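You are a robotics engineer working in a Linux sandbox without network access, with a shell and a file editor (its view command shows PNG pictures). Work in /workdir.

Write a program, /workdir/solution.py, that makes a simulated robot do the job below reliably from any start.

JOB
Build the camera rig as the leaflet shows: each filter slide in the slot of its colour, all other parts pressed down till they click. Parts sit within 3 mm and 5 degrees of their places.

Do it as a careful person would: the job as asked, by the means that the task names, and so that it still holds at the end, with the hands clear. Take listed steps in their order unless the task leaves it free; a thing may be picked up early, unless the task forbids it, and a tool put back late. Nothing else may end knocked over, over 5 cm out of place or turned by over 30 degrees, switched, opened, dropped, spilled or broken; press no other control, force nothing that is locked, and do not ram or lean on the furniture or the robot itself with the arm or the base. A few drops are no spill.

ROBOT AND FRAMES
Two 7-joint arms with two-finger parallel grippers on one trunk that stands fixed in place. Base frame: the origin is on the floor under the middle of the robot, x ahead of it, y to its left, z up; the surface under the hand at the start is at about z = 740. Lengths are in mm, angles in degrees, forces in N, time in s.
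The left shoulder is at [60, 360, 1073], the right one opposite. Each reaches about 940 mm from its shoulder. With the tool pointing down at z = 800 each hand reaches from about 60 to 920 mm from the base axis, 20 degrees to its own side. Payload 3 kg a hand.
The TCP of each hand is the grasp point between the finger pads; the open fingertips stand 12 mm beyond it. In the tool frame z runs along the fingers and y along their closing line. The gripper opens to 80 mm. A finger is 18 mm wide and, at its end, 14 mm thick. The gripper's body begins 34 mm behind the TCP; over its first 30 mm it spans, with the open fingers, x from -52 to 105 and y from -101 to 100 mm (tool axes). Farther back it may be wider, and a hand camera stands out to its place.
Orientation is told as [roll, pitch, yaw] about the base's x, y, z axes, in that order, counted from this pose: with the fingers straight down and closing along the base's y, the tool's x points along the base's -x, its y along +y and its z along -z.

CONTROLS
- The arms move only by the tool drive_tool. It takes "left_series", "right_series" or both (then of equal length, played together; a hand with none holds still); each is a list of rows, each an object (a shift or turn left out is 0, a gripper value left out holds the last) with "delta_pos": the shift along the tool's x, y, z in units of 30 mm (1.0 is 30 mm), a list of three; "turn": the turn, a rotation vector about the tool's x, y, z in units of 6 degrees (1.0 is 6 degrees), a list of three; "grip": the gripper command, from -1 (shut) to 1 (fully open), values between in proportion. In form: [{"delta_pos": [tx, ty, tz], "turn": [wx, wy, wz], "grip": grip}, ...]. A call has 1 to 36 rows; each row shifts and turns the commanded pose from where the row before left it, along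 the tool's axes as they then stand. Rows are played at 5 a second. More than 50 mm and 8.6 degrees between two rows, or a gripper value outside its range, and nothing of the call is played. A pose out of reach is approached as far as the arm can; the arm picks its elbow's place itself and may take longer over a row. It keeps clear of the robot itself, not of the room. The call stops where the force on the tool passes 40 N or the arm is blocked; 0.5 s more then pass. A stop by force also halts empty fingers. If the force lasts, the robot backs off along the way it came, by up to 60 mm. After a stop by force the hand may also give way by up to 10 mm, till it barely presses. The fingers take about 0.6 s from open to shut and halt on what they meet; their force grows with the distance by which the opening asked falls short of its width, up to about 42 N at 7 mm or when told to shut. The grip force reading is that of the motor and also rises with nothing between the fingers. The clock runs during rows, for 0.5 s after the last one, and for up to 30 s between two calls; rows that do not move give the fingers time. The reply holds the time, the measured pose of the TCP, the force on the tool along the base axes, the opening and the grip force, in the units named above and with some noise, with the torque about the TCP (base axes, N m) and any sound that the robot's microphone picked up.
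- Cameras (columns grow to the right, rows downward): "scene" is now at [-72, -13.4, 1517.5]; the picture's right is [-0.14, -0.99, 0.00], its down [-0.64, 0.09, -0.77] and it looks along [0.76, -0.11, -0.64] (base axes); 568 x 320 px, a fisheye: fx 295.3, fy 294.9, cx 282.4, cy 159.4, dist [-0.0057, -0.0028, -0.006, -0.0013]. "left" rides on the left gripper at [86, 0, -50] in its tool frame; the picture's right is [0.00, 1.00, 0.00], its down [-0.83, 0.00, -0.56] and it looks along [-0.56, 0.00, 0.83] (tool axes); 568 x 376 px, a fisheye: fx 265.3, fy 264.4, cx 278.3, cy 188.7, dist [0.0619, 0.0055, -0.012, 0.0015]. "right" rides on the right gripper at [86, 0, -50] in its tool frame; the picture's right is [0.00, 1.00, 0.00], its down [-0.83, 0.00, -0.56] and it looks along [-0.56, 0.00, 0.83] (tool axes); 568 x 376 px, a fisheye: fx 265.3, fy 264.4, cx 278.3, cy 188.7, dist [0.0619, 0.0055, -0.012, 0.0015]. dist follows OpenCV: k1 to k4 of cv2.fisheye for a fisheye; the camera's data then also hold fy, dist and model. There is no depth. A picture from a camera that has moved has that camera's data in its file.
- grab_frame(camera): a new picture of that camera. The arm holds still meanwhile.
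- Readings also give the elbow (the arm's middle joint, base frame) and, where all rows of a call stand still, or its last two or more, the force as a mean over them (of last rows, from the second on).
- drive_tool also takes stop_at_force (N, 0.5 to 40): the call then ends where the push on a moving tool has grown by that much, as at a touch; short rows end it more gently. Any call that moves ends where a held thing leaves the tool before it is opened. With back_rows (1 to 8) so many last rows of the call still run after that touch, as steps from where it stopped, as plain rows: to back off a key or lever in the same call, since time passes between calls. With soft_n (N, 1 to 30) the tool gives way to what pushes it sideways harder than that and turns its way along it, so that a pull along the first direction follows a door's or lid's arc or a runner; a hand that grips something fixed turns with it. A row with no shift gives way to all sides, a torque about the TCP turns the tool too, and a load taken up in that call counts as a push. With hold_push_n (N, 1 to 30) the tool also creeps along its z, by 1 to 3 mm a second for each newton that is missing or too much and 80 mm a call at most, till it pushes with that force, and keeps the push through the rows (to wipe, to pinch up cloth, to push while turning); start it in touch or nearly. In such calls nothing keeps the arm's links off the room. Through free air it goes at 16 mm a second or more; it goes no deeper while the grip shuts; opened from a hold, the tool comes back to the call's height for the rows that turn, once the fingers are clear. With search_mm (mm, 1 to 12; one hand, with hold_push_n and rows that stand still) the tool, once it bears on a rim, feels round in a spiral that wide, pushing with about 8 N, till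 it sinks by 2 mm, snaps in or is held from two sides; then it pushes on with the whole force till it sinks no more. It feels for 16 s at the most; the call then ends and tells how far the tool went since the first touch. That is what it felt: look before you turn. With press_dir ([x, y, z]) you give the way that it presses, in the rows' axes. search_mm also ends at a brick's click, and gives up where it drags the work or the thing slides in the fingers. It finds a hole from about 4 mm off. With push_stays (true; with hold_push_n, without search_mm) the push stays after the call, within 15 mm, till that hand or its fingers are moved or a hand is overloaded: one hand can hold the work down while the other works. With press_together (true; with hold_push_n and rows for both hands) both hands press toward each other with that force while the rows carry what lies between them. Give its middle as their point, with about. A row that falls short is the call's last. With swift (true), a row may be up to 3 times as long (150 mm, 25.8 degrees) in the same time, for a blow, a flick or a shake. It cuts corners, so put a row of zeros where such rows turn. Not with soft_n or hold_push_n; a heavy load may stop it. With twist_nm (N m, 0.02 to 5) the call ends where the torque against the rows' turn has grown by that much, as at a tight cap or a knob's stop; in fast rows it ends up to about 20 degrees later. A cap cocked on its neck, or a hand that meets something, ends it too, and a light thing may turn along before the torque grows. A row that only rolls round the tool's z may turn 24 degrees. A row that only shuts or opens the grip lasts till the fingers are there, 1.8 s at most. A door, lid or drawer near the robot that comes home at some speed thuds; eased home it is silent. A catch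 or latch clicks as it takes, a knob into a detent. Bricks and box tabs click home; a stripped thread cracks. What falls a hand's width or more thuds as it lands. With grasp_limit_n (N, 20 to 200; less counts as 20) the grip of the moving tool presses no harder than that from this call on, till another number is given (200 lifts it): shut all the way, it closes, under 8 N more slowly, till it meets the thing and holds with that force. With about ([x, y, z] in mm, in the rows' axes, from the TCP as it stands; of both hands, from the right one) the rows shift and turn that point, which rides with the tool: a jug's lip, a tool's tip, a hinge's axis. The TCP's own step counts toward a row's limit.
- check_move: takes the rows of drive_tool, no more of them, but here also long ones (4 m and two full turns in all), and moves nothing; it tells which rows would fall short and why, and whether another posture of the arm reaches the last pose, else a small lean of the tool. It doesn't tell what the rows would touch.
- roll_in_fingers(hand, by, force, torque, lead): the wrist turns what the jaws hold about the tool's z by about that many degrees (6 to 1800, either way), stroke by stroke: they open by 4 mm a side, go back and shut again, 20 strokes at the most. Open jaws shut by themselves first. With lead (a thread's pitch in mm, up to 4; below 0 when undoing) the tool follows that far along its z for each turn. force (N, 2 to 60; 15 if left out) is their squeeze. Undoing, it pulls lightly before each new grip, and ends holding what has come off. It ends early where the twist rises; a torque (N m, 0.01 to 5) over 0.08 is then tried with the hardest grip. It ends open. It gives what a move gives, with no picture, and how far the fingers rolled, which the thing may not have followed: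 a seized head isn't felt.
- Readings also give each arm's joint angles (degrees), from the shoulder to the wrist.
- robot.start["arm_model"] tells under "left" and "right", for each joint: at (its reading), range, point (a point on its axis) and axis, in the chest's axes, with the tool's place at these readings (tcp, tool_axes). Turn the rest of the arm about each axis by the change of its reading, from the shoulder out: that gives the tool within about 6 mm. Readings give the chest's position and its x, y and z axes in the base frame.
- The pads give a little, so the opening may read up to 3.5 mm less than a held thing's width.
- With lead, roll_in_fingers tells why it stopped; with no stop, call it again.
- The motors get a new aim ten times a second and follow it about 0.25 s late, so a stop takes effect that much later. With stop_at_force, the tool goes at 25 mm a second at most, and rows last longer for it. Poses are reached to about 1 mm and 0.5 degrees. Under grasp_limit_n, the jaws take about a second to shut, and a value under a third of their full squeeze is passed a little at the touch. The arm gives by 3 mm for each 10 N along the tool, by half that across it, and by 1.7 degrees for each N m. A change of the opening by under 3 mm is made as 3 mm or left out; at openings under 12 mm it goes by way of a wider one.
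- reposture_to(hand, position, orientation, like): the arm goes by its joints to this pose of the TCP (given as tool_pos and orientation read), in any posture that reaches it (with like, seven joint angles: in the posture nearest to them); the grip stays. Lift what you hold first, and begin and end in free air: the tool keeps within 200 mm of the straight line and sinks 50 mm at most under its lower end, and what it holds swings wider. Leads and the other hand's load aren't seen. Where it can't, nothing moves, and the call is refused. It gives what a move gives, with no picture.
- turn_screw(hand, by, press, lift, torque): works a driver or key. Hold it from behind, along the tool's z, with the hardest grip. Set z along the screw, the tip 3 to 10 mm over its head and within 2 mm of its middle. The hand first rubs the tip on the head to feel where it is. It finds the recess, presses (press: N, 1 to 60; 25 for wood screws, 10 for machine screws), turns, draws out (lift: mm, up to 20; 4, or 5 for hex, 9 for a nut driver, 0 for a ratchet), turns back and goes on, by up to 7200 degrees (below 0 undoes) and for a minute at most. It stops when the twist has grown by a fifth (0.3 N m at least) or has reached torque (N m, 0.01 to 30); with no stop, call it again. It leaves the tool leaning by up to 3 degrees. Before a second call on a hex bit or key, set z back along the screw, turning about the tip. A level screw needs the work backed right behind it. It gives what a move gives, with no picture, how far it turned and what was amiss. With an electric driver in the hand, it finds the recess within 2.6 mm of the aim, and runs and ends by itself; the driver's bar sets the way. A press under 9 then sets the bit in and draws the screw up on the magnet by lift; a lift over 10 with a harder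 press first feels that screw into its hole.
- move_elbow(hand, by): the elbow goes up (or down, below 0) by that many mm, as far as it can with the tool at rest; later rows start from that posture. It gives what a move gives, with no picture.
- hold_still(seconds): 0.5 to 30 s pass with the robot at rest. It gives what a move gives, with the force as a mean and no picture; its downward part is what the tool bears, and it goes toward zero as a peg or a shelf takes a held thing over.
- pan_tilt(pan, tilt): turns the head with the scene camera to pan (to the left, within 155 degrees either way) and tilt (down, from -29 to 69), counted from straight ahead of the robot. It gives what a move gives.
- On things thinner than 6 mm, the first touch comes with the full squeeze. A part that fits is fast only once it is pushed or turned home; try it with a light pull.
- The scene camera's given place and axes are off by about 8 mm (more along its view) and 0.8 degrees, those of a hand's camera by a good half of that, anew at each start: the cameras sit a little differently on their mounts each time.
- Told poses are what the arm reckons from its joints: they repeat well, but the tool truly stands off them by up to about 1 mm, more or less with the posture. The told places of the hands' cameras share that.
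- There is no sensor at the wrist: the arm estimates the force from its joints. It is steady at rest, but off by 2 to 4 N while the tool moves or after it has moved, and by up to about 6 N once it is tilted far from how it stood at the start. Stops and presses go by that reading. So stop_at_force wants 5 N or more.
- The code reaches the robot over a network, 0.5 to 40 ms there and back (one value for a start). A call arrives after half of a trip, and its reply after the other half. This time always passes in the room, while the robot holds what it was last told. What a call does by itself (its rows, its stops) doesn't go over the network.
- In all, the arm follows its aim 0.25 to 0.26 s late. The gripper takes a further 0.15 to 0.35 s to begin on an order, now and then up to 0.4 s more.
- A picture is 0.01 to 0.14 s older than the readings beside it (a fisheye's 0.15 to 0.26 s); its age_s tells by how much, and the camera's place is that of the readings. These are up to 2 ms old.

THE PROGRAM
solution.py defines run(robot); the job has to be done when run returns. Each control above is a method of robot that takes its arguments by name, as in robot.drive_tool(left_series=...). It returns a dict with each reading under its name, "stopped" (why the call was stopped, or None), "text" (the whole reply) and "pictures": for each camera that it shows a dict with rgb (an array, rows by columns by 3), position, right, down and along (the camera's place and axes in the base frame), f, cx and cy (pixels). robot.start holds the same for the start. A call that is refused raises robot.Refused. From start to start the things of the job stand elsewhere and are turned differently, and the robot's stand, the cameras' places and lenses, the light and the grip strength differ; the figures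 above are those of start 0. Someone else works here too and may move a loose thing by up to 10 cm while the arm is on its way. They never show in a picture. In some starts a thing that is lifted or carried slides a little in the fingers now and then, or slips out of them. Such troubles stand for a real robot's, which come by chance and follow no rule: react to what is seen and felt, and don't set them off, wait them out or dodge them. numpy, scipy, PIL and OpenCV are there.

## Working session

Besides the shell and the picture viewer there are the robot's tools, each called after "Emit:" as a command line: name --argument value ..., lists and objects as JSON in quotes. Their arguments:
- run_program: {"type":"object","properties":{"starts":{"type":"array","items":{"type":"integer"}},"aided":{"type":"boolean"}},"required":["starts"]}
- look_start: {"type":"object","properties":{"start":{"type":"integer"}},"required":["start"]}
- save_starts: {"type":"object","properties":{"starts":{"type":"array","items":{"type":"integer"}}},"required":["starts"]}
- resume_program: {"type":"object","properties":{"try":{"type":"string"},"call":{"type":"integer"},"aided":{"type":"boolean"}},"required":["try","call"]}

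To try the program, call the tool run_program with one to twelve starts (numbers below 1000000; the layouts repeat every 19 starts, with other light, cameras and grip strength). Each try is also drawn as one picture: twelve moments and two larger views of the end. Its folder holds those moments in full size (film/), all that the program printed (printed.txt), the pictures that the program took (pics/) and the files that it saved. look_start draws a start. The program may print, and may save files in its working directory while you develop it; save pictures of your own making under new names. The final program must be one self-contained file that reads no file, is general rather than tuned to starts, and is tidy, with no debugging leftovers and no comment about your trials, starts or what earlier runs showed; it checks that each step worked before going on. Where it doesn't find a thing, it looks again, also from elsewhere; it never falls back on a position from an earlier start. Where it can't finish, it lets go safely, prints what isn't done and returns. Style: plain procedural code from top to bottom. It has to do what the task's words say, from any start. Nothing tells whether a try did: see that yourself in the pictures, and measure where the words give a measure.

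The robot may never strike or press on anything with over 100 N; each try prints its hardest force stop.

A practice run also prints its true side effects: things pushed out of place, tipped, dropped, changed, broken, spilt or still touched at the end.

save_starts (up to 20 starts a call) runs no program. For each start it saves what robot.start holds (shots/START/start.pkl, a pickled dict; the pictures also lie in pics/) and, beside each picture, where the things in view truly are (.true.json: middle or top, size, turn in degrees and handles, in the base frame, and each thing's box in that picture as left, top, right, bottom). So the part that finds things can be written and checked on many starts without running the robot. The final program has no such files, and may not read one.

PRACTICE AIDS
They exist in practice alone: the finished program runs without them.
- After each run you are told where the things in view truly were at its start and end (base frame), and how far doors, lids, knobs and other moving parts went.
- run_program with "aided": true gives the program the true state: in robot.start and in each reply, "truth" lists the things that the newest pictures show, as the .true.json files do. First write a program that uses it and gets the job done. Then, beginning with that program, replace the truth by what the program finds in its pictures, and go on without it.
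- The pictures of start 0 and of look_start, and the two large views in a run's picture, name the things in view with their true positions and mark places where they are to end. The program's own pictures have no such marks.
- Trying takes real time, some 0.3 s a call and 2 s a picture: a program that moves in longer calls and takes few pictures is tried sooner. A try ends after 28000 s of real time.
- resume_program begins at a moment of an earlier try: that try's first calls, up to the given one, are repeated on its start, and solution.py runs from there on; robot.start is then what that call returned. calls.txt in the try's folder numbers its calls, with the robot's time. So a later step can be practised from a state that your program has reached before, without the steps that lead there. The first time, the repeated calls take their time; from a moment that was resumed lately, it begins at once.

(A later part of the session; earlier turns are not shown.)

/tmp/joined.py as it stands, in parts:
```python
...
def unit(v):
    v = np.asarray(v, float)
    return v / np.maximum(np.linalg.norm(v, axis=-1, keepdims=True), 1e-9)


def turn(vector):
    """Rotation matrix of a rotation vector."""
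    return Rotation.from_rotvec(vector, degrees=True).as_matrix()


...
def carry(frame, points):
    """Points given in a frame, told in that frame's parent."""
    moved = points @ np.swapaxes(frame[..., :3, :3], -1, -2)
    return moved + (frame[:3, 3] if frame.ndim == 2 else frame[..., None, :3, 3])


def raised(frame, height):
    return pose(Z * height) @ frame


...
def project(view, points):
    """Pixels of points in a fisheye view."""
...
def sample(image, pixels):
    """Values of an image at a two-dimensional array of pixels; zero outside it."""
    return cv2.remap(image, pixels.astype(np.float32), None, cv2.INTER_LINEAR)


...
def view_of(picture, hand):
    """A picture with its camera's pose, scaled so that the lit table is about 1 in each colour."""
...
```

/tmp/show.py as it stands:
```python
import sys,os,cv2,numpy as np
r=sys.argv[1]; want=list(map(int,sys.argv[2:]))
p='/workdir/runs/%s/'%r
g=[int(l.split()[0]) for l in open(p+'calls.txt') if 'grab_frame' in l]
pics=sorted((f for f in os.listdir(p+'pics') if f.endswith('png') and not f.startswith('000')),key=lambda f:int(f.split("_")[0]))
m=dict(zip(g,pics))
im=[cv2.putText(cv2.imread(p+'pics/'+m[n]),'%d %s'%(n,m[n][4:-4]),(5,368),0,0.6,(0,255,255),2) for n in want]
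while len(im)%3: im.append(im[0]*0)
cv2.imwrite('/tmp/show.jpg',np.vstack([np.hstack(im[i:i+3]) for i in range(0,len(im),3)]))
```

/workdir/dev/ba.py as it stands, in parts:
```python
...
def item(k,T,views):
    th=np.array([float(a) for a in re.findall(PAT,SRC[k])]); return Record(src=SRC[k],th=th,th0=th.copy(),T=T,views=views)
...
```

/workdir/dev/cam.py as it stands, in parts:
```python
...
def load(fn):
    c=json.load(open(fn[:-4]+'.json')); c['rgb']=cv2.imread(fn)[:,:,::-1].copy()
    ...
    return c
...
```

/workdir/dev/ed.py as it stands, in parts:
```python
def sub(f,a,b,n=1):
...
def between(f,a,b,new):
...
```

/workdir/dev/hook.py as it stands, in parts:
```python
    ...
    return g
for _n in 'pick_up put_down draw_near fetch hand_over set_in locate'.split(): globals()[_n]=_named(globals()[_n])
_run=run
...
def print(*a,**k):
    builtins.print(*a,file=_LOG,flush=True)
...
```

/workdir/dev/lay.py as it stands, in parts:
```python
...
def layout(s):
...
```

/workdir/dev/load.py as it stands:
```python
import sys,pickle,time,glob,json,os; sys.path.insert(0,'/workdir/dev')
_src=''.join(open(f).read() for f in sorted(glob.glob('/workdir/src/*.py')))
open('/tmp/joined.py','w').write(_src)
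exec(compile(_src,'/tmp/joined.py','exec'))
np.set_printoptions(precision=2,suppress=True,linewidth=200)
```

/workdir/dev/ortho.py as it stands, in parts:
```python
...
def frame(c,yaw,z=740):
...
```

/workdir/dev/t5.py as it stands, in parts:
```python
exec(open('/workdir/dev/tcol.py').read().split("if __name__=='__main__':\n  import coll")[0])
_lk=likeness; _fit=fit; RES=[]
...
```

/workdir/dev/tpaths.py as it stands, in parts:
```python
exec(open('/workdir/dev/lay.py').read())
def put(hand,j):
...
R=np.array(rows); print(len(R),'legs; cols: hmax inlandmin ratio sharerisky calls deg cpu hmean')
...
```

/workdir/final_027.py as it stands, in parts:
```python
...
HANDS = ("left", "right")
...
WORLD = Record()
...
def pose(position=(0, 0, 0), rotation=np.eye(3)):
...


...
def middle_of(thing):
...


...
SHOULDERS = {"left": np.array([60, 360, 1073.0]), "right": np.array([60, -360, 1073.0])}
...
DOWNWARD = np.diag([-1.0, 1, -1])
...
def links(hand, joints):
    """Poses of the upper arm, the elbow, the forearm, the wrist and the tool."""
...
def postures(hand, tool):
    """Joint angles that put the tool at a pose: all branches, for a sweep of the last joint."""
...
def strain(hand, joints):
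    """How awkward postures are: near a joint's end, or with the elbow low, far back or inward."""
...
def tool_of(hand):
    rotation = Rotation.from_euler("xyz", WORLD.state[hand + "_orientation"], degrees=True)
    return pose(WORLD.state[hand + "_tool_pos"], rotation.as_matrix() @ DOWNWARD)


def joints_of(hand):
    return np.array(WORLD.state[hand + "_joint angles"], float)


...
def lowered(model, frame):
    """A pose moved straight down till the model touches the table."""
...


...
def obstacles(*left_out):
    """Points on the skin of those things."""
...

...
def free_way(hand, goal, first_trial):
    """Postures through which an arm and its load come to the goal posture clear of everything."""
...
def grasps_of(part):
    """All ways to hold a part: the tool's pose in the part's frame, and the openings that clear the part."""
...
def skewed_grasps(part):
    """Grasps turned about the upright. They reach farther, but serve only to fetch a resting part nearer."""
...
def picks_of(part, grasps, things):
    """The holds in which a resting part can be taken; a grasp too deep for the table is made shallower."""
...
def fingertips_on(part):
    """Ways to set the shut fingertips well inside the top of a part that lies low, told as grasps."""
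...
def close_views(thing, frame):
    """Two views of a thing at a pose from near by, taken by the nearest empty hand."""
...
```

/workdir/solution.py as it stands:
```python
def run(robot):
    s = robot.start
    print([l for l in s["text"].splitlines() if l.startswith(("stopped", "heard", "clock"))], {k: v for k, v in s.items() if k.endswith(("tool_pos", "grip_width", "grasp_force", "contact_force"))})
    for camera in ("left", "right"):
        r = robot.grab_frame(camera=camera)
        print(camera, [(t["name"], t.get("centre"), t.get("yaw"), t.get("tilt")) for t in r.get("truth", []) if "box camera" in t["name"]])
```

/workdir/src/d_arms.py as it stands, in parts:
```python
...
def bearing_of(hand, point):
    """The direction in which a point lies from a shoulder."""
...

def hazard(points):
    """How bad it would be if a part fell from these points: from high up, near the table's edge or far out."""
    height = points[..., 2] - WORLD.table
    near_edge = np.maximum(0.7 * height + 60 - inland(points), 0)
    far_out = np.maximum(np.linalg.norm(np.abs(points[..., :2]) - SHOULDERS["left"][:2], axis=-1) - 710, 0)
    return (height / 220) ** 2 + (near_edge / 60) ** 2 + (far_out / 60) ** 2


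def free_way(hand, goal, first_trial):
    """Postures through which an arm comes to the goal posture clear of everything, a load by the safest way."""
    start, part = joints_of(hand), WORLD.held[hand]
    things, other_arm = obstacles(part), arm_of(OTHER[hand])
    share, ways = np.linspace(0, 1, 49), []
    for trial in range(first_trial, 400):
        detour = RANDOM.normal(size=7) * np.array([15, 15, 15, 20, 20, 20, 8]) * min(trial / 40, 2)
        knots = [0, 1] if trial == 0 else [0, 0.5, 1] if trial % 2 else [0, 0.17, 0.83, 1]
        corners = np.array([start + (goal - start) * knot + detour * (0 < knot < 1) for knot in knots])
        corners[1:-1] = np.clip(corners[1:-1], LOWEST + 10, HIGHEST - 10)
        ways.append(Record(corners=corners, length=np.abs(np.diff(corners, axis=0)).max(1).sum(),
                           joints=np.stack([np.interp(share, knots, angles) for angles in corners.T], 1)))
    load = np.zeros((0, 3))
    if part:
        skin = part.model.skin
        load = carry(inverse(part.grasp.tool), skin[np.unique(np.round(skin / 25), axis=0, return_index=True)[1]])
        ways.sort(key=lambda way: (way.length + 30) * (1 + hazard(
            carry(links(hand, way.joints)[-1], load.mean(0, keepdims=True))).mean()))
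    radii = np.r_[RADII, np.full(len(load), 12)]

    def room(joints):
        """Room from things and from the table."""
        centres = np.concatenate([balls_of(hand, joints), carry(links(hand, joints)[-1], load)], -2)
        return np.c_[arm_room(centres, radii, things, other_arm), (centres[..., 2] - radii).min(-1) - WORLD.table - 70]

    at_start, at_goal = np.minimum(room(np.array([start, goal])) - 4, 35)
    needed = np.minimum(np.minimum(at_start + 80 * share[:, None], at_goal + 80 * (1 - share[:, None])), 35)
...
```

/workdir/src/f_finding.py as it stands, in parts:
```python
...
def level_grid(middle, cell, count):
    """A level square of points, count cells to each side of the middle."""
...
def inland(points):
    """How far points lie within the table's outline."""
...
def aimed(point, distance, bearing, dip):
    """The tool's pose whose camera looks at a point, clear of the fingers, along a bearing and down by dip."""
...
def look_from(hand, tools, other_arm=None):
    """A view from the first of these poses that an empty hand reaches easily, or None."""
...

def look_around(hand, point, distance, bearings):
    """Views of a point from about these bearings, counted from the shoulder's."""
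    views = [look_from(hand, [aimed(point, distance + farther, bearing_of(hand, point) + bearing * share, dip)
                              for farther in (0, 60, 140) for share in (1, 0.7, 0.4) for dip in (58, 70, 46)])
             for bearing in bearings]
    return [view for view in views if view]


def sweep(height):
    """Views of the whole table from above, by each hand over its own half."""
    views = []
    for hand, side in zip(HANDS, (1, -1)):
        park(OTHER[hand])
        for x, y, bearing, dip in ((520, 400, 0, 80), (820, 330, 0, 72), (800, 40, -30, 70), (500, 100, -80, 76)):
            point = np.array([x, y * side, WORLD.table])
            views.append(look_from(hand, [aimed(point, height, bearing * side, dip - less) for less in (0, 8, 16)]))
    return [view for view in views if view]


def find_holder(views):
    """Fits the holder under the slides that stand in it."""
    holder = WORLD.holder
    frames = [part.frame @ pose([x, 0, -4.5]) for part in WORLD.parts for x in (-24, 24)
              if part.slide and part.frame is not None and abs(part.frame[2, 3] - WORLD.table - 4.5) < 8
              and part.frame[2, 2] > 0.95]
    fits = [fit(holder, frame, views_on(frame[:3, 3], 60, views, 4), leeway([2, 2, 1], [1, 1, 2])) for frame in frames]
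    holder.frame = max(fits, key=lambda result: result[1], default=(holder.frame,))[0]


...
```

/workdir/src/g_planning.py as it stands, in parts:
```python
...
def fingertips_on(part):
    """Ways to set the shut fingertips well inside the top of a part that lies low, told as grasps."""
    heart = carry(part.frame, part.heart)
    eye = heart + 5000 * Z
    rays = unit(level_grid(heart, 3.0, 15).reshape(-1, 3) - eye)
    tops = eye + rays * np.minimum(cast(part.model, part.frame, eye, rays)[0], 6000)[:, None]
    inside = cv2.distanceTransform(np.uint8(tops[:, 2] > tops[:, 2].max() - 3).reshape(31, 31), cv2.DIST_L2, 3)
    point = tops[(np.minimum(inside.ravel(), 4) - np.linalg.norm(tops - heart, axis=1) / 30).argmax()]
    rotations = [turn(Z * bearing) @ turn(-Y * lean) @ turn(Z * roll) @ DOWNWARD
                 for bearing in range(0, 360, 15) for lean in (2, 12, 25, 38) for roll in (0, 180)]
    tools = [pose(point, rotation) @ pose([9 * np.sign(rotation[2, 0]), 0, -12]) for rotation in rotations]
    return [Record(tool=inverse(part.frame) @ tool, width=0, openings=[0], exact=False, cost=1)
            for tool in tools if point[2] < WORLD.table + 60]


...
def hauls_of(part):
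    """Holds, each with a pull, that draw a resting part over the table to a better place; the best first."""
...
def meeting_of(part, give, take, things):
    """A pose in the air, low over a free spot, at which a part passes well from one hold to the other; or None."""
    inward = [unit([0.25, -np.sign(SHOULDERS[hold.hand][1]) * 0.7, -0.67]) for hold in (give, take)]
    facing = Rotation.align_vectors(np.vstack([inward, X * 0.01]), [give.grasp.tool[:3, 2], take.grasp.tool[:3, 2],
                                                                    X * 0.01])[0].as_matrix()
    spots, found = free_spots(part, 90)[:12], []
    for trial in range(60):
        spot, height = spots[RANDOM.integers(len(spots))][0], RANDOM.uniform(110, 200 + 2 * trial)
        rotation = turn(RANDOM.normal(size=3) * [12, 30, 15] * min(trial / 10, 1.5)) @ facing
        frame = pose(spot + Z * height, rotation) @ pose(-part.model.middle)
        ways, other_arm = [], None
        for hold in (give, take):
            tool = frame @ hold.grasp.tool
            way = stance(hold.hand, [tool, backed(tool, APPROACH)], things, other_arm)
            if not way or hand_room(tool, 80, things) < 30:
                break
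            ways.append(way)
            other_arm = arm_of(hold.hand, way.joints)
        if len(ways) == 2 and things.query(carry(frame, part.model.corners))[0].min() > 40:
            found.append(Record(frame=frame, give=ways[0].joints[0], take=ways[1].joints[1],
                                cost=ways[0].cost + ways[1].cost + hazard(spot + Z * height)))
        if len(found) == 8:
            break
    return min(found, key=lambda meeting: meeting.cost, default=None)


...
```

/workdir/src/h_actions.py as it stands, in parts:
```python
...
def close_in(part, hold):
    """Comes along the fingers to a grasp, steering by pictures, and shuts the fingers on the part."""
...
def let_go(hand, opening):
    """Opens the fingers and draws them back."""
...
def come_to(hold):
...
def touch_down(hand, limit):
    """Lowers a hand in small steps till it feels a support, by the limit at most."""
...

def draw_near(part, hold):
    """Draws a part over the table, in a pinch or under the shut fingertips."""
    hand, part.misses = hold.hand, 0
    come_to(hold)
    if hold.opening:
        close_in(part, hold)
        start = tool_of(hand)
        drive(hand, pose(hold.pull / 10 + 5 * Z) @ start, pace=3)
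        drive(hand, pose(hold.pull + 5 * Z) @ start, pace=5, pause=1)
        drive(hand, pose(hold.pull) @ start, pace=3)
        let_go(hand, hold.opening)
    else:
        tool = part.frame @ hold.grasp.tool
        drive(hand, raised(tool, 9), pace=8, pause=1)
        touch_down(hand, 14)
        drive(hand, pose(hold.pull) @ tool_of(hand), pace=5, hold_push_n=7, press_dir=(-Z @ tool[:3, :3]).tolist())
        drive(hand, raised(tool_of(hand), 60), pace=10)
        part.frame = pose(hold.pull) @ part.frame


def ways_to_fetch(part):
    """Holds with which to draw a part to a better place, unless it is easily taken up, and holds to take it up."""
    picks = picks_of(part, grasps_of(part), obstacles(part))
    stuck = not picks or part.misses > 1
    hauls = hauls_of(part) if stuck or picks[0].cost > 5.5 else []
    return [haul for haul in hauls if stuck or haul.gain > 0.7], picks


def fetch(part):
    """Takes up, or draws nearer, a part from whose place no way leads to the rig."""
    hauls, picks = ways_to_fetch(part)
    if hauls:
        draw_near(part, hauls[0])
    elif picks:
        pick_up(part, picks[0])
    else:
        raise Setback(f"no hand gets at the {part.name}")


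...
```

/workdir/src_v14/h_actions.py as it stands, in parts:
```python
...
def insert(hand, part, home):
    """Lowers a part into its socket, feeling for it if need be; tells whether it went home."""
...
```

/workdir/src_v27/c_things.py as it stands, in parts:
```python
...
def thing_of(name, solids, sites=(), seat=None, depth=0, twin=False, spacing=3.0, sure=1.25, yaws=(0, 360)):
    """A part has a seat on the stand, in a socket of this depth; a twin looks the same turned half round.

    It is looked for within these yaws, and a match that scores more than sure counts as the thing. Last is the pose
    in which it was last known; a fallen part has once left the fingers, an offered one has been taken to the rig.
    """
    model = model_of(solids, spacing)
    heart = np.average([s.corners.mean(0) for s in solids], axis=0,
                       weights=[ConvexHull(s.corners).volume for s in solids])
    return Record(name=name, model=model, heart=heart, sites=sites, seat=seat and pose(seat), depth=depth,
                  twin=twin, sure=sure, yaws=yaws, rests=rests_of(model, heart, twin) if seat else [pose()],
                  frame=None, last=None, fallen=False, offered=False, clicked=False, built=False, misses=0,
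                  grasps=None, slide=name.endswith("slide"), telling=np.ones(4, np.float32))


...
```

```bash
cd /workdir && ls runs/039_start122/film; python3 - <<'EOF'
import subprocess
ns=[l.split()[0] for l in open('/workdir/runs/039_start122/calls.txt') if 'grab_frame' in l]
ns=[n for n in ns if 90<int(n)<125]; print(ns)
subprocess.run(['python3','/tmp/show.py','039_start122']+ns[:9])
EOF
```

```text
00_0s.png
01_22s.png
02_49s.png
03_116s.png
04_150s.png
05_188s.png
06_238s.png
07_300s.png
08_372s.png
09_512s.png
10_633s.png
11_782s.png
['91', '93', '106', '111', '115', '118', '121']
```

View /tmp/show.jpg

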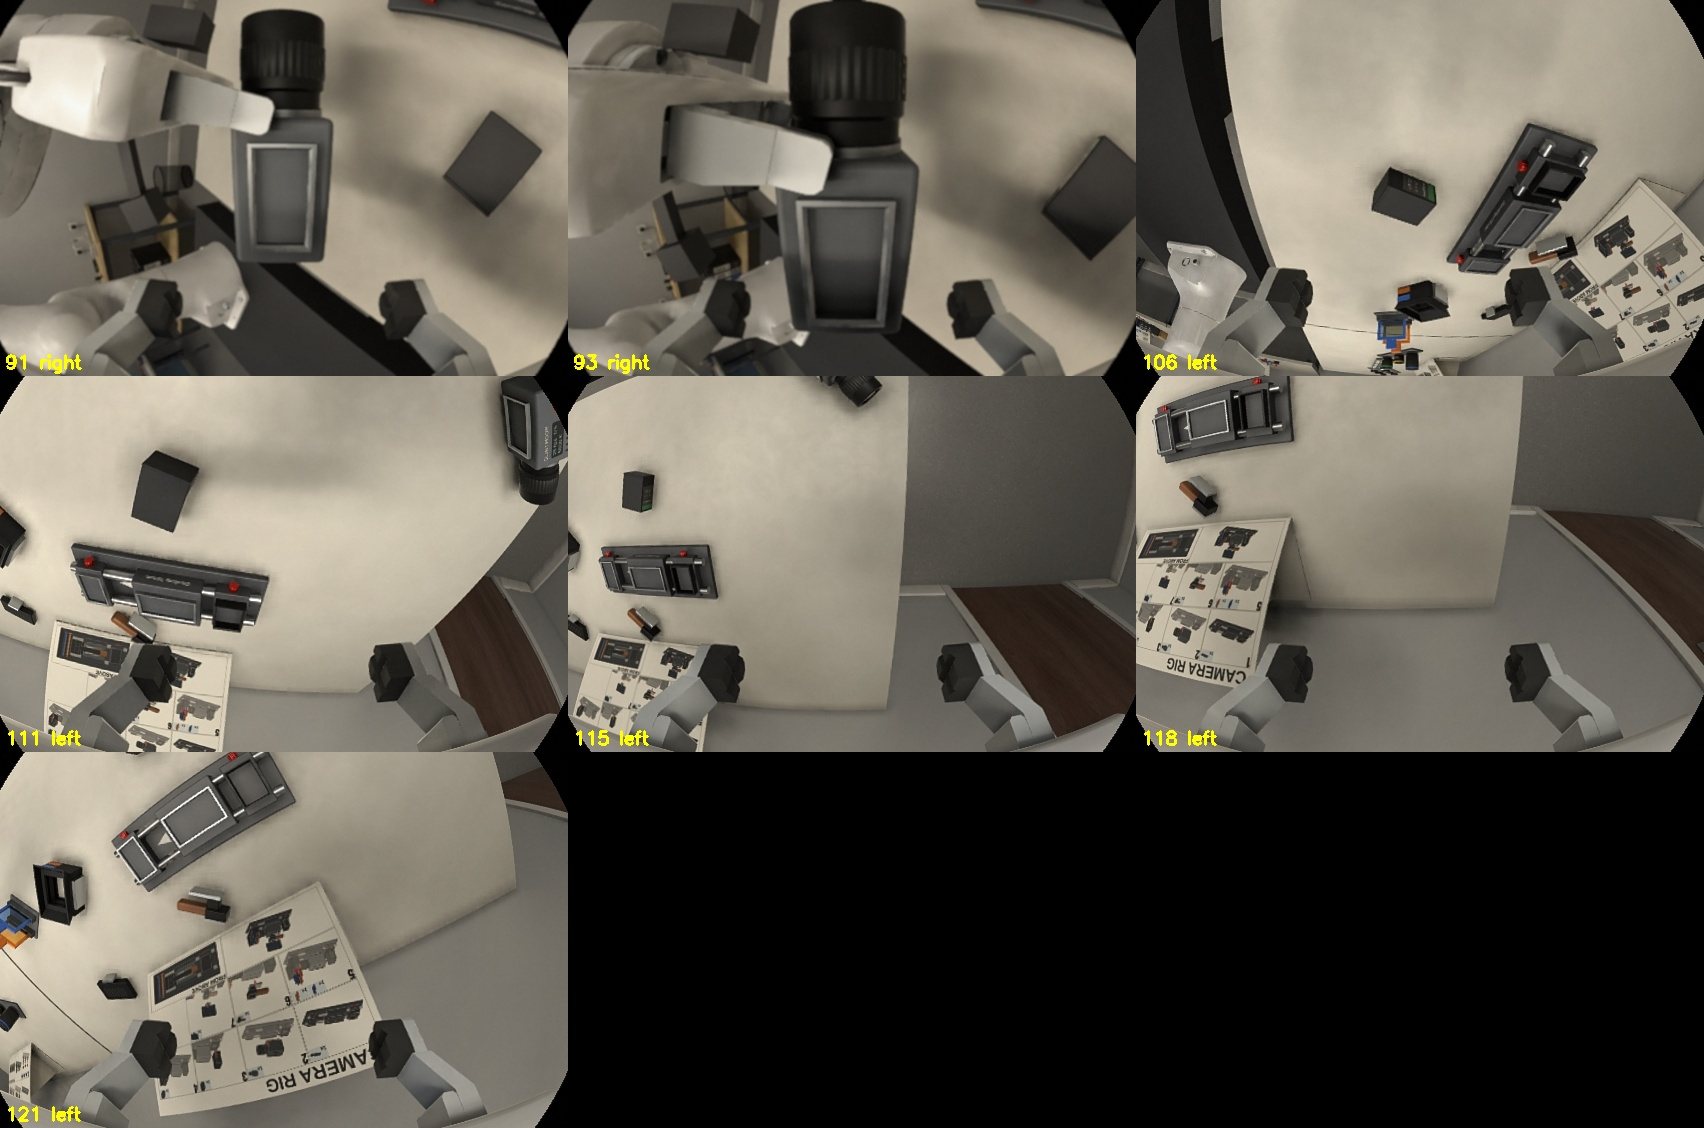

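```bash
cd /workdir && cp final_027.py solution.py && cat > dev/tcover.py <<'EOF'
exec(open('/workdir/dev/lay.py').read())
def put(hand,j):
    t=links(hand,j)[-1]; st=WORLD.state=dict(WORLD.state)
    st[hand+'_joint angles']=j; st[hand+'_tool_pos']=t[:3,3]; st[hand+'_orientation']=Rotation.from_matrix(t[:3,:3]@DOWNWARD).as_euler('xyz',degrees=True)
def parked(hand):
    j=postures(hand,pose([430,SHOULDERS[hand][1]*1.3,1120],DOWNWARD)); put(hand,j[strain(hand,j).argmin()])
def travel(hand,goal): free_way(hand,goal,0); put(hand,goal)
def drive(*a,**k): pass
def set_grip(*a): pass
park=parked
def look(hand): return Record(hand=hand,tool=tool_of(hand))
def start(s):
    layout(s); WORLD.outline=np.array([[-1,0,230],[1,0,-1005],[0,1,-590],[0,-1,-580.]])
    for h in HANDS: parked(h)
if __name__=='__main__' and sys.argv[1:]==['close']:
    start(8); cam=WORLD.parts[0]
    for t in WORLD.things:
        if t is not WORLD.leaflet: t.frame=None
    for x in (950,850,700,500,400,350,300,250,200):
        row=[]
        for y in range(560,-1,-80):
            for h in HANDS: parked(h)
            f=lowered(cam.model,pose([x,y,0])@cam.rests[0]); row.append(len(close_views(cam,f)))
        print(x,row,flush=True)
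EOF
python3 dev/tcover.py close; cat > /tmp/h9.py <<'EOF'
sys_argv=0
exec(open('/workdir/dev/tcover.py').read())
start(9); p=WORLD.parts[5]; print(middle_of(p))
for h in picks_of(p,grasps_of(p)+skewed_grasps(p)+fingertips_on(p),obstacles(p))[:40]:
    t=p.frame@h.grasp.tool; print(h.hand,h.opening,'%.1f'%h.cost,t[:3,3],t[:3,2],h.grasp.tool[:3,3])
EOF
python3 /tmp/h9.py
```

```text
950 [2, 2, 2, 2, 2, 2, 2, 2]
850 [2, 2, 2, 2, 2, 2, 2, 2]
700 [2, 2, 2, 2, 2, 2, 2, 2]
500 [2, 2, 2, 2, 2, 2, 2, 2]
400 [2, 2, 2, 2, 2, 2, 2, 2]
350 [2, 2, 2, 2, 2, 2, 2, 2]
300 [2, 2, 1, 2, 2, 2, 2, 2]
250 [2, 1, 0, 0, 2, 2, 2, 2]
200 [2, 0, 1, 0, 2, 2, 2, 2]
[937. 316. 756.]
left 0 4.8 [915.21 301.56 789.81] [ 0.53 -0.31 -0.79] [20.05 31.74 38.14]
left 0 4.9 [915.19 301.49 789.81] [ 0.59 -0.16 -0.79] [20.13 31.74 38.14]
left 0 4.9 [915.18 301.42 789.81] [ 0.62 -0.   -0.79] [20.2  31.73 38.12]
left 0 5.0 [915.18 301.42 789.81] [ 0.62 -0.   -0.79] [20.2  31.73 38.12]
left 0 5.3 [918.45 300.62 789.5 ] [ 0.41 -0.11 -0.91] [19.52 31.47 34.81]
left 0 5.3 [915.26 301.62 789.81] [ 0.44 -0.44 -0.79] [19.98 31.75 38.13]
left 0 5.4 [915.19 301.49 789.81] [ 0.59 -0.16 -0.79] [20.13 31.74 38.14]
left 0 6.0 [918.45 300.62 789.5 ] [ 0.41 -0.11 -0.91] [19.52 31.47 34.81]
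left 0 6.0 [918.14 299.87 789.5 ] [ 0.37 -0.21 -0.91] [20.32 31.4  34.77]
left 0 6.3 [915.26 301.62 789.81] [ 0.44 -0.44 -0.79] [19.98 31.75 38.13]
left 0 6.5 [918.56 301.42 789.5 ] [ 0.42 -0.   -0.91] [18.75 31.54 35.05]
left 0 6.6 [918.56 301.42 789.5 ] [ 0.42 -0.   -0.91] [18.75 31.54 35.05]
left 0 7.2 [915.21 301.56 789.81] [ 0.53 -0.31 -0.79] [20.05 31.74 38.14]
left 60 8.4 [900.37 304.17 778.87] [ 0.42 -0.28 -0.86] [23.  20.5 52.7]
left 0 9.1 [918.14 299.87 789.5 ] [ 0.37 -0.21 -0.91] [20.32 31.4  34.77]
left 66 10.0 [900.37 304.17 778.87] [ 0.47 -0.19 -0.86] [23.  20.5 52.7]
left 60 10.2 [900.37 304.17 778.87] [ 0.77 -0.41 -0.5 ] [23.  20.5 52.7]
left 60 10.6 [900.37 304.17 778.87] [ 0.42 -0.28 -0.86] [23.  20.5 52.7]
left 60 10.6 [900.37 304.17 778.87] [ 0.61 -0.35 -0.7 ] [23.  20.5 52.7]
left 72 10.6 [900.37 304.17 778.87] [ 0.5  -0.08 -0.86] [23.  20.5 52.7]
left 66 10.7 [900.37 304.17 778.87] [ 0.47 -0.19 -0.86] [23.  20.5 52.7]
left 72 10.8 [900.37 304.17 778.87] [ 0.5  -0.08 -0.86] [23.  20.5 52.7]
left 66 12.2 [900.37 304.17 778.87] [ 0.68 -0.22 -0.7 ] [23.  20.5 52.7]
left 78 12.5 [900.37 304.17 778.87] [ 0.51  0.02 -0.86] [23.  20.5 52.7]
left 78 12.6 [900.37 304.17 778.87] [ 0.51  0.02 -0.86] [23.  20.5 52.7]
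left 72 12.7 [900.37 304.17 778.87] [ 0.71 -0.07 -0.7 ] [23.  20.5 52.7]
left 66 12.9 [900.37 304.17 778.87] [ 0.83 -0.24 -0.5 ] [23.  20.5 52.7]
left 78 13.5 [900.37 304.17 778.87] [ 0.71  0.07 -0.7 ] [23.  20.5 52.7]
left 78 14.4 [900.37 304.17 778.87] [ 0.86  0.12 -0.5 ] [23.  20.5 52.7]
```

```bash
cd /workdir && for f in $(grep -l draw_near runs/0[12]*/log.txt); do echo "$f: pinch/drag calls $(grep -c '>> draw_near' $f), fingertips $(grep -c "hold_push_n': 7" $f)"; done; for f in $(grep -l "hold_push_n': 7" runs/0[12]*/log.txt); do echo == $f; grep -A5 "hold_push_n': 7" $f | grep -E "hold_push|MOVED" | cut -c1-150 | head -12; done
```

```text
runs/015_start13/log.txt: pinch/drag calls 1, fingertips 1
runs/015_start9/log.txt: pinch/drag calls 2, fingertips 2
runs/017_start23/log.txt: pinch/drag calls 1, fingertips 1
runs/017_start28/log.txt: pinch/drag calls 1, fingertips 0
runs/017_start32/log.txt: pinch/drag calls 2, fingertips 1
runs/018_start34/log.txt: pinch/drag calls 21, fingertips 21
runs/018_start38/log.txt: pinch/drag calls 1, fingertips 0
runs/018_start47/log.txt: pinch/drag calls 1, fingertips 0
runs/018_start51/log.txt: pinch/drag calls 2, fingertips 1
runs/019_start34/log.txt: pinch/drag calls 12, fingertips 12
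runs/020_start38/log.txt: pinch/drag calls 1, fingertips 1
runs/021_start38/log.txt: pinch/drag calls 2, fingertips 2
runs/022_start43/log.txt: pinch/drag calls 1, fingertips 0
runs/022_start46/log.txt: pinch/drag calls 2, fingertips 2
runs/022_start48/log.txt: pinch/drag calls 1, fingertips 1
runs/023_start56/log.txt: pinch/drag calls 1, fingertips 1
runs/023_start66/log.txt: pinch/drag calls 2, fingertips 2
runs/023_start70/log.txt: pinch/drag calls 2, fingertips 1
runs/024_start65/log.txt: pinch/drag calls 1, fingertips 1
runs/024_start67/log.txt: pinch/drag calls 1, fingertips 1
runs/024_start69/log.txt: pinch/drag calls 1, fingertips 1
runs/024_start75/log.txt: pinch/drag calls 1, fingertips 1
runs/025_start86/log.txt: pinch/drag calls 1, fingertips 1
runs/025_start89/log.txt: pinch/drag calls 2, fingertips 1
== runs/015_start13/log.txt
   #163 t273 right drive_tool {'hold_push_n': 7}  pos [ 819.8 -109.6  773.6] F [ 4.4 -1.   7.9] T [35. 41. 16.] w 0.0 g 27 | 
   #172 MOVED field monitor [869.0, -93.0, 751.0] -64.0 94 -> [821.0, -108.0, 751.0] -64.0 94
== runs/015_start9/log.txt
   #76 t136 left drive_tool {'hold_push_n': 7}  pos [864.3 405.4 757.6] F [ 1.7 -7.2  8.2] T [10. 27. 22.] w 0.0 g 29 | 
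   #84 MOVED carrying handle [937.0, 316.0, 756.0] -115.0 90 -> [951.0, 326.0, 756.0] -112.0 90
   #114 t194 left drive_tool {'hold_push_n': 7}  pos [878.  414.  757.6] F [ 2.2 -6.3  6.5] T [-6. -1.  9.] w 0.0 g 27 | 
   #120 MOVED carrying handle [951.0, 326.0, 756.0] -112.0 90 -> [974.0, 330.0, 756.0] -113.0 90
== runs/017_start23/log.txt
   #668 t909 right drive_tool {'hold_push_n': 7}  pos [ 761.1 -362.3  773.4] F [ 4.  -0.8  7.5] T [ 5. 37.  3.] w 0.0 g 31 | stops so far: 1, the hard
   #677 MOVED field monitor [882.0, -314.0, 751.0] -100.0 94 -> [763.0, -364.0, 751.0] -101.0 94
== runs/017_start32/log.txt
   #122 t230 right drive_tool {'hold_push_n': 7}  pos [ 802.5 -115.8  773.6] F [ 0.6 -0.6  6.5] T [12. 33. 12.] w 0.0 g 28 | 
   #131 MOVED field monitor [869.0, -93.0, 751.0] -64.0 94 -> [804.0, -115.0, 751.0] -63.0 94
== runs/018_start34/log.txt
   #501 t719 right drive_tool {'hold_push_n': 7}  pos [ 788.1 -576.2  760.8] F [3.4 1.  6.5] T [  7.  57. -20.] w 0.0 g 24 | 
   #509 MOVED orange filter slide [876.0, -528.0, 743.0] 26.0 90 -> [790.0, -574.0, 743.0] 31.0 90
   #526 t758 right drive_tool {'hold_push_n': 7}  pos [ 750.6 -581.1  760.5] F [3.3 2.8 6.5] T [-13.  37. -14.] w 0.0 g 24 | 
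   #534 MOVED orange filter slide [790.0, -574.0, 743.0] 31.0 90 -> [751.0, -576.0, 743.0] 31.0 90
   #549 t795 right drive_tool {'hold_push_n': 7}  pos [ 710.8 -581.2  760.3] F [3.  2.2 7. ] T [ -2.  37. -18.] w 0.0 g 20 | 
   #557 MOVED orange filter slide [751.0, -576.0, 743.0] 31.0 90 -> [712.0, -577.0, 743.0] 31.0 90
   #572 t831 right drive_tool {'hold_push_n': 7}  pos [ 672.  -583.4  760.5] F [2.1 3.5 7.6] T [-2. 14. -8.] w 0.0 g 23 | 
   #580 MOVED orange filter slide [712.0, -577.0, 743.0] 31.0 90 -> [673.0, -578.0, 743.0] 31.0 90
   #596 t870 right drive_tool {'hold_push_n': 7}  pos [ 632.6 -576.9  760.4] F [4.1 0.1 5.6] T [ 4. 47. 12.] w 0.0 g 23 | 
   #601 MOVED orange filter slide [673.0, -578.0, 743.0] 31.0 90 -> [633.0, -579.0, 743.0] 31.0 90
   #699 t1046 left drive_tool {'hold_push_n': 7}  pos [358.2 289.2 760.1] F [ 1.5 -2.7  6.6] T [  3. -12.   5.] w 0.0 g 21 | 
   #705 MOVED orange filter slide [399.0, 160.0, 743.0] -150.0 90 -> [353.0, 282.0, 743.0] -150.0 90
== runs/018_start51/log.txt
   #177 t336 right drive_tool {'hold_push_n': 7}  pos [ 802.8 -115.7  773.5] F [0.9 1.2 7.3] T [8. 9. 1.] w 0.0 g 20 | 
   #185 MOVED field monitor [869.0, -93.0, 751.0] -64.0 94 -> [804.0, -114.0, 751.0] -64.0 94
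== runs/019_start34/log.txt
   #201 t982 right drive_tool {'hold_push_n': 7}  pos [ 742.  -494.9  760.7] F [3.9 0.3 4.5] T [21. 37. 16.] w 0.0 g 24 | 
   #209 MOVED orange filter slide [876.0, -528.0, 743.0] 26.0 90 -> [741.0, -494.0, 743.0] 43.0 90
   #209 MOVED slotted holder [632.0, -482.0, 750.0] -73.0 0 -> [627.0, -483.0, 750.0] -74.0 0
   #234 t1036 right drive_tool {'hold_push_n': 7}  pos [ 634.1 -397.8  758.4] F [ 2.3 -0.4  6.3] T [ -8.   3. -33.] w 0.0 g 24 | 
   #240 MOVED orange filter slide [741.0, -494.0, 743.0] 43.0 90 -> [645.0, -393.0, 743.0] 32.0 90
   #240 MOVED slotted holder [627.0, -483.0, 750.0] -74.0 0 -> [589.0, -490.0, 750.0] -58.0 0
   #263 t1085 right drive_tool {'hold_push_n': 7}  pos [ 584.1 -350.9  758.6] F [1.3 1.8 6.8] T [-26.   4. -15.] w 0.0 g 20 | 
   #270 MOVED orange filter slide [645.0, -393.0, 743.0] 32.0 90 -> [586.0, -355.0, 743.0] 46.0 90
   #270 MOVED slotted holder [589.0, -490.0, 750.0] -58.0 0 -> [584.0, -492.0, 750.0] -54.0 0
   #295 t1143 right drive_tool {'hold_push_n': 7}  pos [ 596.3 -327.3  758.6] F [0.7 0.7 6.5] T [-29.   7.  -4.] w 0.0 g 22 | 
   #303 MOVED orange filter slide [586.0, -355.0, 743.0] 46.0 90 -> [606.0, -322.0, 743.0] 46.0 90
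   #326 t1197 right drive_tool {'hold_push_n': 7}  pos [ 583.  -365.9  758.7] F [2.5 2.8 5.8] T [-23.  14. -21.] w 0.0 g 24 | 
== runs/020_start38/log.txt
   #222 t1464 right drive_tool {'hold_push_n': 7}  pos [ 758.7 -119.   786.5] F [2.4 1.8 5.4] T [ 6. 42. 17.] w 0.0 g 24 | 
   #231 MOVED carrying handle [773.0, -45.0, 756.0] 119.0 90 -> [750.0, -142.0, 756.0] 119.0 90
== runs/021_start38/log.txt
   #206 t1454 left drive_tool {'hold_push_n': 7}  pos [678.7 159.7 758.5] F [ 1.6 -2.2  5. ] T [-1.  2.  5.] w 0.0 g 24 | 
   #211 MOVED blue filter slide [749.0, 68.0, 750.0] 168.0 97 -> [733.0, 141.0, 743.0] 32.0 90
   #423 t1769 right drive_tool {'hold_push_n': 7}  pos [ 574.4 -304.   759.9] F [ 0.3 -2.5  7.6] T [27.  9. 13.] w 0.0 g 24 | 
   #429 MOVED orange filter slide [599.0, -408.0, 755.0] -83.0 90 -> [575.0, -309.0, 743.0] 7.0 90
== runs/022_start46/log.txt
   #515 t750 right drive_tool {'hold_push_n': 7}  pos [773.9  -5.8 786.8] F [-1.8 -6.3  7.2] T [ 16. -14.  -5.] w 0.0 g 29 | 
   #521 MOVED carrying handle [759.0, -89.0, 756.0] 45.0 90 -> [746.0, -44.0, 756.0] 51.0 90
   #536 t793 right drive_tool {'hold_push_n': 7}  pos [ 780.4 -128.2  787.8] F [-0.9  2.8  4.3] T [11. -5. -3.] w 0.0 g 29 | 
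   #545 MOVED carrying handle [746.0, -44.0, 756.0] 51.0 90 -> [742.0, -130.0, 756.0] 48.0 90
== runs/022_start48/log.txt
   #83 t150 left drive_tool {'hold_push_n': 7}  pos [692.5  57.6 790.2] F [ 4.7 -2.9  6.6] T [29.  6.  5.] w 0.0 g 29 | 
   #88 MOVED block battery [827.0, 65.0, 758.0] -2.0 90 -> [687.0, 63.0, 758.0] -3.0 90
== runs/023_start56/log.txt
   #647 t913 right drive_tool {'hold_push_n': 7}  pos [ 553.7 -220.5  778.8] F [-3.7  0.1  8.6] T [  7. -37.  -9.] w 0.0 g 26 | 
   #654 MOVED field monitor [519.0, -208.0, 751.0] 156.0 94 -> [555.0, -199.0, 751.0] 157.0 94
== runs/023_start66/log.txt
   #80 t142 left drive_tool {'hold_push_n': 7}  pos [780.9 256.  756.2] F [ 3.6 -0.1 -0.1] T [13. 13. -3.] w 0.0 g 23 | 
   #87 MOVED carrying handle [937.0, 315.0, 756.0] -115.0 90 -> [905.0, 291.0, 756.0] -116.0 90
   #123 t214 left drive_tool {'hold_push_n': 7}  pos [751.1 236.1 789. ] F [5.9 0.1 6.2] T [12. 12.  9.] w 0.0 g 21 | 
   #129 MOVED carrying handle [905.0, 291.0, 756.0] -116.0 90 -> [777.0, 256.0, 756.0] -121.0 90
== runs/023_start70/log.txt
   #116 t227 right drive_tool {'hold_push_n': 7}  pos [ 779.9 -141.9  774.3] F [3.8 1.9 7.4] T [19.  3.  3.] w 0.0 g 29 | 
   #124 MOVED field monitor [869.0, -93.0, 751.0] -64.0 94 -> [783.0, -140.0, 751.0] -64.0 94
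== runs/024_start65/log.txt
   #535 t776 right drive_tool {'hold_push_n': 7}  pos [ 781.7 -114.2  787.9] F [3.4 4.7 7.5] T [-21.  23.  -3.] w 0.0 g 31 | 
   #542 MOVED carrying handle [774.0, -97.0, 756.0] 48.0 90 -> [746.0, -125.0, 756.0] 48.0 90
== runs/024_start67/log.txt
   #81 t148 left drive_tool {'hold_push_n': 7}  pos [691.1  64.8 791.1] F [0.9 1.2 7.7] T [ 14. -23.  -8.] w 0.0 g 26 | 
   #89 MOVED block battery [827.0, 65.0, 758.0] -2.0 90 -> [690.0, 66.0, 758.0] -3.0 90
== runs/024_start69/log.txt
   #338 t480 left drive_tool {'hold_push_n': 7}  pos [702.8 298.9 789.4] F [2.6 0.9 5.8] T [ -4.   7. -17.] w 0.0 g 26 | stops so far: 2, the hardest 
   #345 MOVED block battery [835.0, 296.0, 758.0] 71.0 90 -> [696.0, 294.0, 758.0] 68.0 90
== runs/024_start75/log.txt
   #626 t898 right drive_tool {'hold_push_n': 7}  pos [ 565.5 -168.8  778.5] F [ 2.  -2.3  4.8] T [ 33. -15.  -5.] w 0.0 g 21 | 
   #632 MOVED field monitor [642.0, -242.0, 751.0] -29.0 94 -> [557.0, -191.0, 751.0] -29.0 94
== runs/025_start86/log.txt
   #84 t149 left drive_tool {'hold_push_n': 7}  pos [693.5  56.5 789.6] F [ 2.7 -1.5  5.9] T [32. -3. 26.] w 0.0 g 27 | 
   #91 MOVED block battery [827.0, 64.0, 758.0] -2.0 90 -> [688.0, 63.0, 758.0] -3.0 90
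== runs/025_start89/log.txt
   #116 t227 right drive_tool {'hold_push_n': 7}  pos [ 838.7 -114.   780.9] F [ 1.  -1.5  4.9] T [ 16. -14.  16.] w 0.0 g 24 | 
   #125 MOVED field monitor [869.0, -93.0, 751.0] -64.0 94 -> [809.0, -126.0, 751.0] -64.0 94
```

```bash
cd /workdir && python3 - <<'EOF'
import sys; sys.path.insert(0,'/workdir/dev')
from ed import *
between('f_finding.py','def look_around(','def find_holder(','''def look_around(hand, point, distance, bearings):
    """Views of a point from about these bearings, counted from the shoulder's; failing that, from farther round."""
    choices = [*itertools.product((0, 60, 140), (1, 0.7, 0.4), (58, 70, 46)),
               *itertools.product((0, 60), (1.6, 2.2), (70, 58))]
    views = [look_from(hand, [aimed(point, distance + farther, bearing_of(hand, point) + bearing * share, dip)
                              for farther, share, dip in choices]) for bearing in bearings]
    return [view for view in views if view]


def sweep(height):
    """Views of the whole table from above, by each hand over its own half."""
    views = []
    for hand, side in zip(HANDS, (1, -1)):
        park(OTHER[hand])
        for x, y, bearing, dip in ((520, 400, 0, 80), (820, 330, 0, 72), (800, 40, -30, 70), (500, 100, -80, 76),
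                                   (420, 400, -70, 82)):
            point = np.array([x, y * side, WORLD.table])
            views.append(look_from(hand, [aimed(point, height, bearing * side, dip - less) for less in (0, 8, 16)]))
    return [view for view in views if view]


''')
between('h_actions.py','def draw_near(','def ways_to_fetch(','''def draw_in_pinch(part, hold):
    """Draws a part over the table between the fingers."""
    hand = hold.hand
    close_in(part, hold)
    start = tool_of(hand)
    drive(hand, pose(hold.pull / 10 + 5 * Z) @ start, pace=3)
    drive(hand, pose(hold.pull + 5 * Z) @ start, pace=5, pause=1)
    drive(hand, pose(hold.pull) @ start, pace=3)
    let_go(hand, hold.opening)


def draw_under_fingertips(part, hold):
    """Draws a part over the table under the shut fingertips, and stops if they skid off it."""
    hand, tool = hold.hand, part.frame @ hold.grasp.tool
    drive(hand, raised(tool, 9), pace=8, pause=1)
    touch_down(hand, 14)
    level = tool_of(hand)[2, 3]
    for step in (hold.pull * 0.3, hold.pull * 0.7):
        drive(hand, pose(step) @ tool_of(hand), pace=5, hold_push_n=7, push_stays=True,
              press_dir=(-Z @ tool[:3, :3]).tolist())
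        if tool_of(hand)[2, 3] < level - 5:
            part.skids += 1
            break
        part.frame = pose(step) @ part.frame
    drive(hand, raised(tool_of(hand), 60), pace=10)


''')
sub('h_actions.py','''    if hauls:
        draw_near(part, hauls[0])
''','''    if hauls:
        part.misses = 0
        come_to(hauls[0])
        draw = draw_in_pinch if hauls[0].opening else draw_under_fingertips
        draw(part, hauls[0])
''')
sub('g_planning.py','openings=[0], exact=False, cost=1)','openings=[0], exact=False, cost=1 + 4 * part.skids)')
sub('c_things.py','''built=False, misses=0,
                  grasps=None,''','''built=False, misses=0,
                  skids=0, grasps=None,''')
between('d_arms.py','def hazard(','def free_way(','''def hazard(tools):
    """How bad it would be if a part slipped out of a hand at these poses: high up, near the table's edge or far out.

    It may fall straight down or fly on along the fingers.
    """
    points = tools[..., :3, 3]
    height, ahead = points[..., 2] - WORLD.table, points + 150 * tools[..., :3, 2]
    near_edge = np.maximum(0.7 * height + 60 - np.minimum(inland(points), inland(ahead)), 0)
    far_out = np.maximum(np.linalg.norm(np.abs(points[..., :2]) - SHOULDERS["left"][:2], axis=-1) - 710, 0)
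    return (height / 220) ** 2 + (near_edge / 60) ** 2 + (far_out / 60) ** 2


''')
sub('d_arms.py','''        ways.sort(key=lambda way: (way.length + 30) * (1 + hazard(
            carry(links(hand, way.joints)[-1], load.mean(0, keepdims=True))).mean()))
''','''        ways.sort(key=lambda way: (way.length + 30) * (1 + hazard(links(hand, way.joints)[-1]).mean()))
''')
sub('g_planning.py','''            found.append(Record(frame=frame, give=ways[0].joints[0], take=ways[1].joints[1],
                                cost=ways[0].cost + ways[1].cost + hazard(spot + Z * height)))''','''            risk = hazard(frame @ np.array([give.grasp.tool, take.grasp.tool])).max()
            found.append(Record(frame=frame, give=ways[0].joints[0], take=ways[1].joints[1],
                                cost=ways[0].cost + ways[1].cost + risk))''')
EOF
sed -i 's/draw_near fetch/draw_in_pinch draw_under_fingertips fetch/' dev/hook.py
awk 'length>120' src/*.py; cat >> dev/tcover.py <<'EOF'
if __name__=='__main__' and sys.argv[1:]==['sweep']:
    start(8); pic=json.load(open('shots/8/pics/000_left.json')); Rc=np.array([[0,1,0],[-.829,0,-.559],[-.559,0,.829]]).T
    def look(hand):
        t=tool_of(hand); p=dict(pic); R=t[:3,:3]@Rc; p.update(right=R[:,0],down=R[:,1],along=R[:,2],rgb=np.full((376,568,3),200.)); return view_of(p,hand)
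    for height in (450,400,480,380):
        V=sweep(height); print(height,len(V))
        if height in(450,400):
            for x in (1000,800,600,400,350,300,250,200,150):
                P=[level_grid(np.array([x,y,760.]),20.,3) for y in range(600,-1,-60)]
                print(x,[sum(sample(v.valid,project(v,p)).mean()>0.95 and unit(p[3,3]-v.frame[:3,3])[2]<-0.5 for v in V).item() for p in P])
if __name__=='__main__' and sys.argv[1:]==['picks']:
    start(8)
    for t in WORLD.parts+[WORLD.holder]: t.frame=None
    WORLD.outline=np.array([[-1,0,180],[1,0,-1005],[0,1,-640],[0,-1,-640.]])
    for x,y in ((230,360),(280,400),(230,100),(230,0),(230,560),(330,580)):
        row=[]
        for p in WORLD.parts[:4]+WORLD.parts[5:]:
            n=0
            for k in range(3):
                p.frame=pose([x,y,740],turn(Z*RANDOM.uniform(0,360)))@p.rests[RANDOM.integers(len(p.rests)) if not p.slide else 0]
                n+=bool(picks_of(p,grasps_of(p),obstacles(p)) or hauls_of(p))
            p.frame=None; row.append(n)
        print(x,y,row,flush=True)
EOF
(python3 dev/tcover.py close; python3 dev/tcover.py sweep) > /tmp/p1.txt 2>&1 & (python3 dev/tcover.py picks; python3 dev/tpaths.py 0 2 4 6 8 9 13 18) > /tmp/p2.txt 2>&1; wait; cat /tmp/p1.txt /tmp/p2.txt
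```

```text
950 [2, 2, 2, 2, 2, 2, 2, 2]
850 [2, 2, 2, 2, 2, 2, 2, 2]
700 [2, 2, 2, 2, 2, 2, 2, 2]
500 [2, 2, 2, 2, 2, 2, 2, 2]
400 [2, 2, 2, 2, 2, 2, 2, 2]
350 [2, 2, 2, 2, 2, 2, 2, 2]
300 [2, 2, 2, 2, 2, 2, 2, 2]
250 [2, 1, 0, 0, 2, 2, 2, 2]
200 [2, 0, 0, 0, 2, 2, 2, 2]
450 10
1000 [1, 3, 4, 4, 4, 5, 7, 5, 6, 6, 6]
800 [2, 4, 4, 5, 5, 5, 4, 6, 6, 7, 6]
600 [2, 3, 4, 4, 4, 4, 6, 6, 7, 7, 6]
400 [1, 2, 3, 3, 2, 2, 2, 4, 4, 4, 4]
350 [0, 0, 1, 1, 1, 1, 1, 2, 3, 3, 4]
300 [0, 0, 1, 1, 1, 1, 1, 2, 2, 2, 2]
250 [0, 0, 1, 1, 1, 1, 1, 2, 2, 2, 2]
200 [0, 0, 1, 1, 1, 1, 1, 2, 3, 2, 2]
150 [0, 0, 1, 1, 1, 1, 2, 3, 3, 3, 2]
400 10
1000 [1, 2, 3, 4, 4, 4, 3, 5, 6, 6, 6]
800 [2, 2, 4, 4, 4, 5, 4, 4, 6, 6, 8]
600 [2, 2, 3, 4, 4, 4, 5, 5, 6, 7, 6]
400 [1, 1, 2, 2, 2, 2, 2, 3, 3, 3, 2]
350 [0, 0, 1, 1, 1, 1, 1, 2, 1, 2, 2]
300 [0, 0, 1, 1, 1, 1, 1, 2, 1, 2, 2]
250 [0, 0, 1, 1, 1, 1, 1, 2, 2, 2, 2]
200 [0, 0, 0, 1, 1, 1, 1, 2, 2, 2, 2]
150 [0, 0, 0, 1, 1, 1, 2, 3, 3, 3, 2]
480 10
380 10
230 360 [3, 3, 3, 3, 3, 3]
280 400 [3, 3, 3, 3, 3, 3]
230 100 [3, 3, 3, 3, 3, 3]
230 0 [3, 3, 3, 3, 3, 3]
230 560 [3, 3, 3, 3, 3, 3]
330 580 [3, 3, 3, 3, 3, 3]
81 legs; cols: hmax inlandmin ratio sharerisky calls deg cpu hmean
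5 [173.34  79.     0.48   0.     2.    50.94   0.45 136.67]
25 [194.96 159.     0.77   0.     3.    78.     0.8  160.29]
50 [223.5  201.15   0.86   0.     4.   113.81   1.01 184.32]
75 [264.91 221.7    1.02   0.     4.   140.55   1.54 201.66]
95 [335.3  262.35   1.31   0.3    5.   189.     2.37 247.8 ]
mean [242.71 183.59   0.87   0.05   3.37 113.09   1.25 188.35]
```

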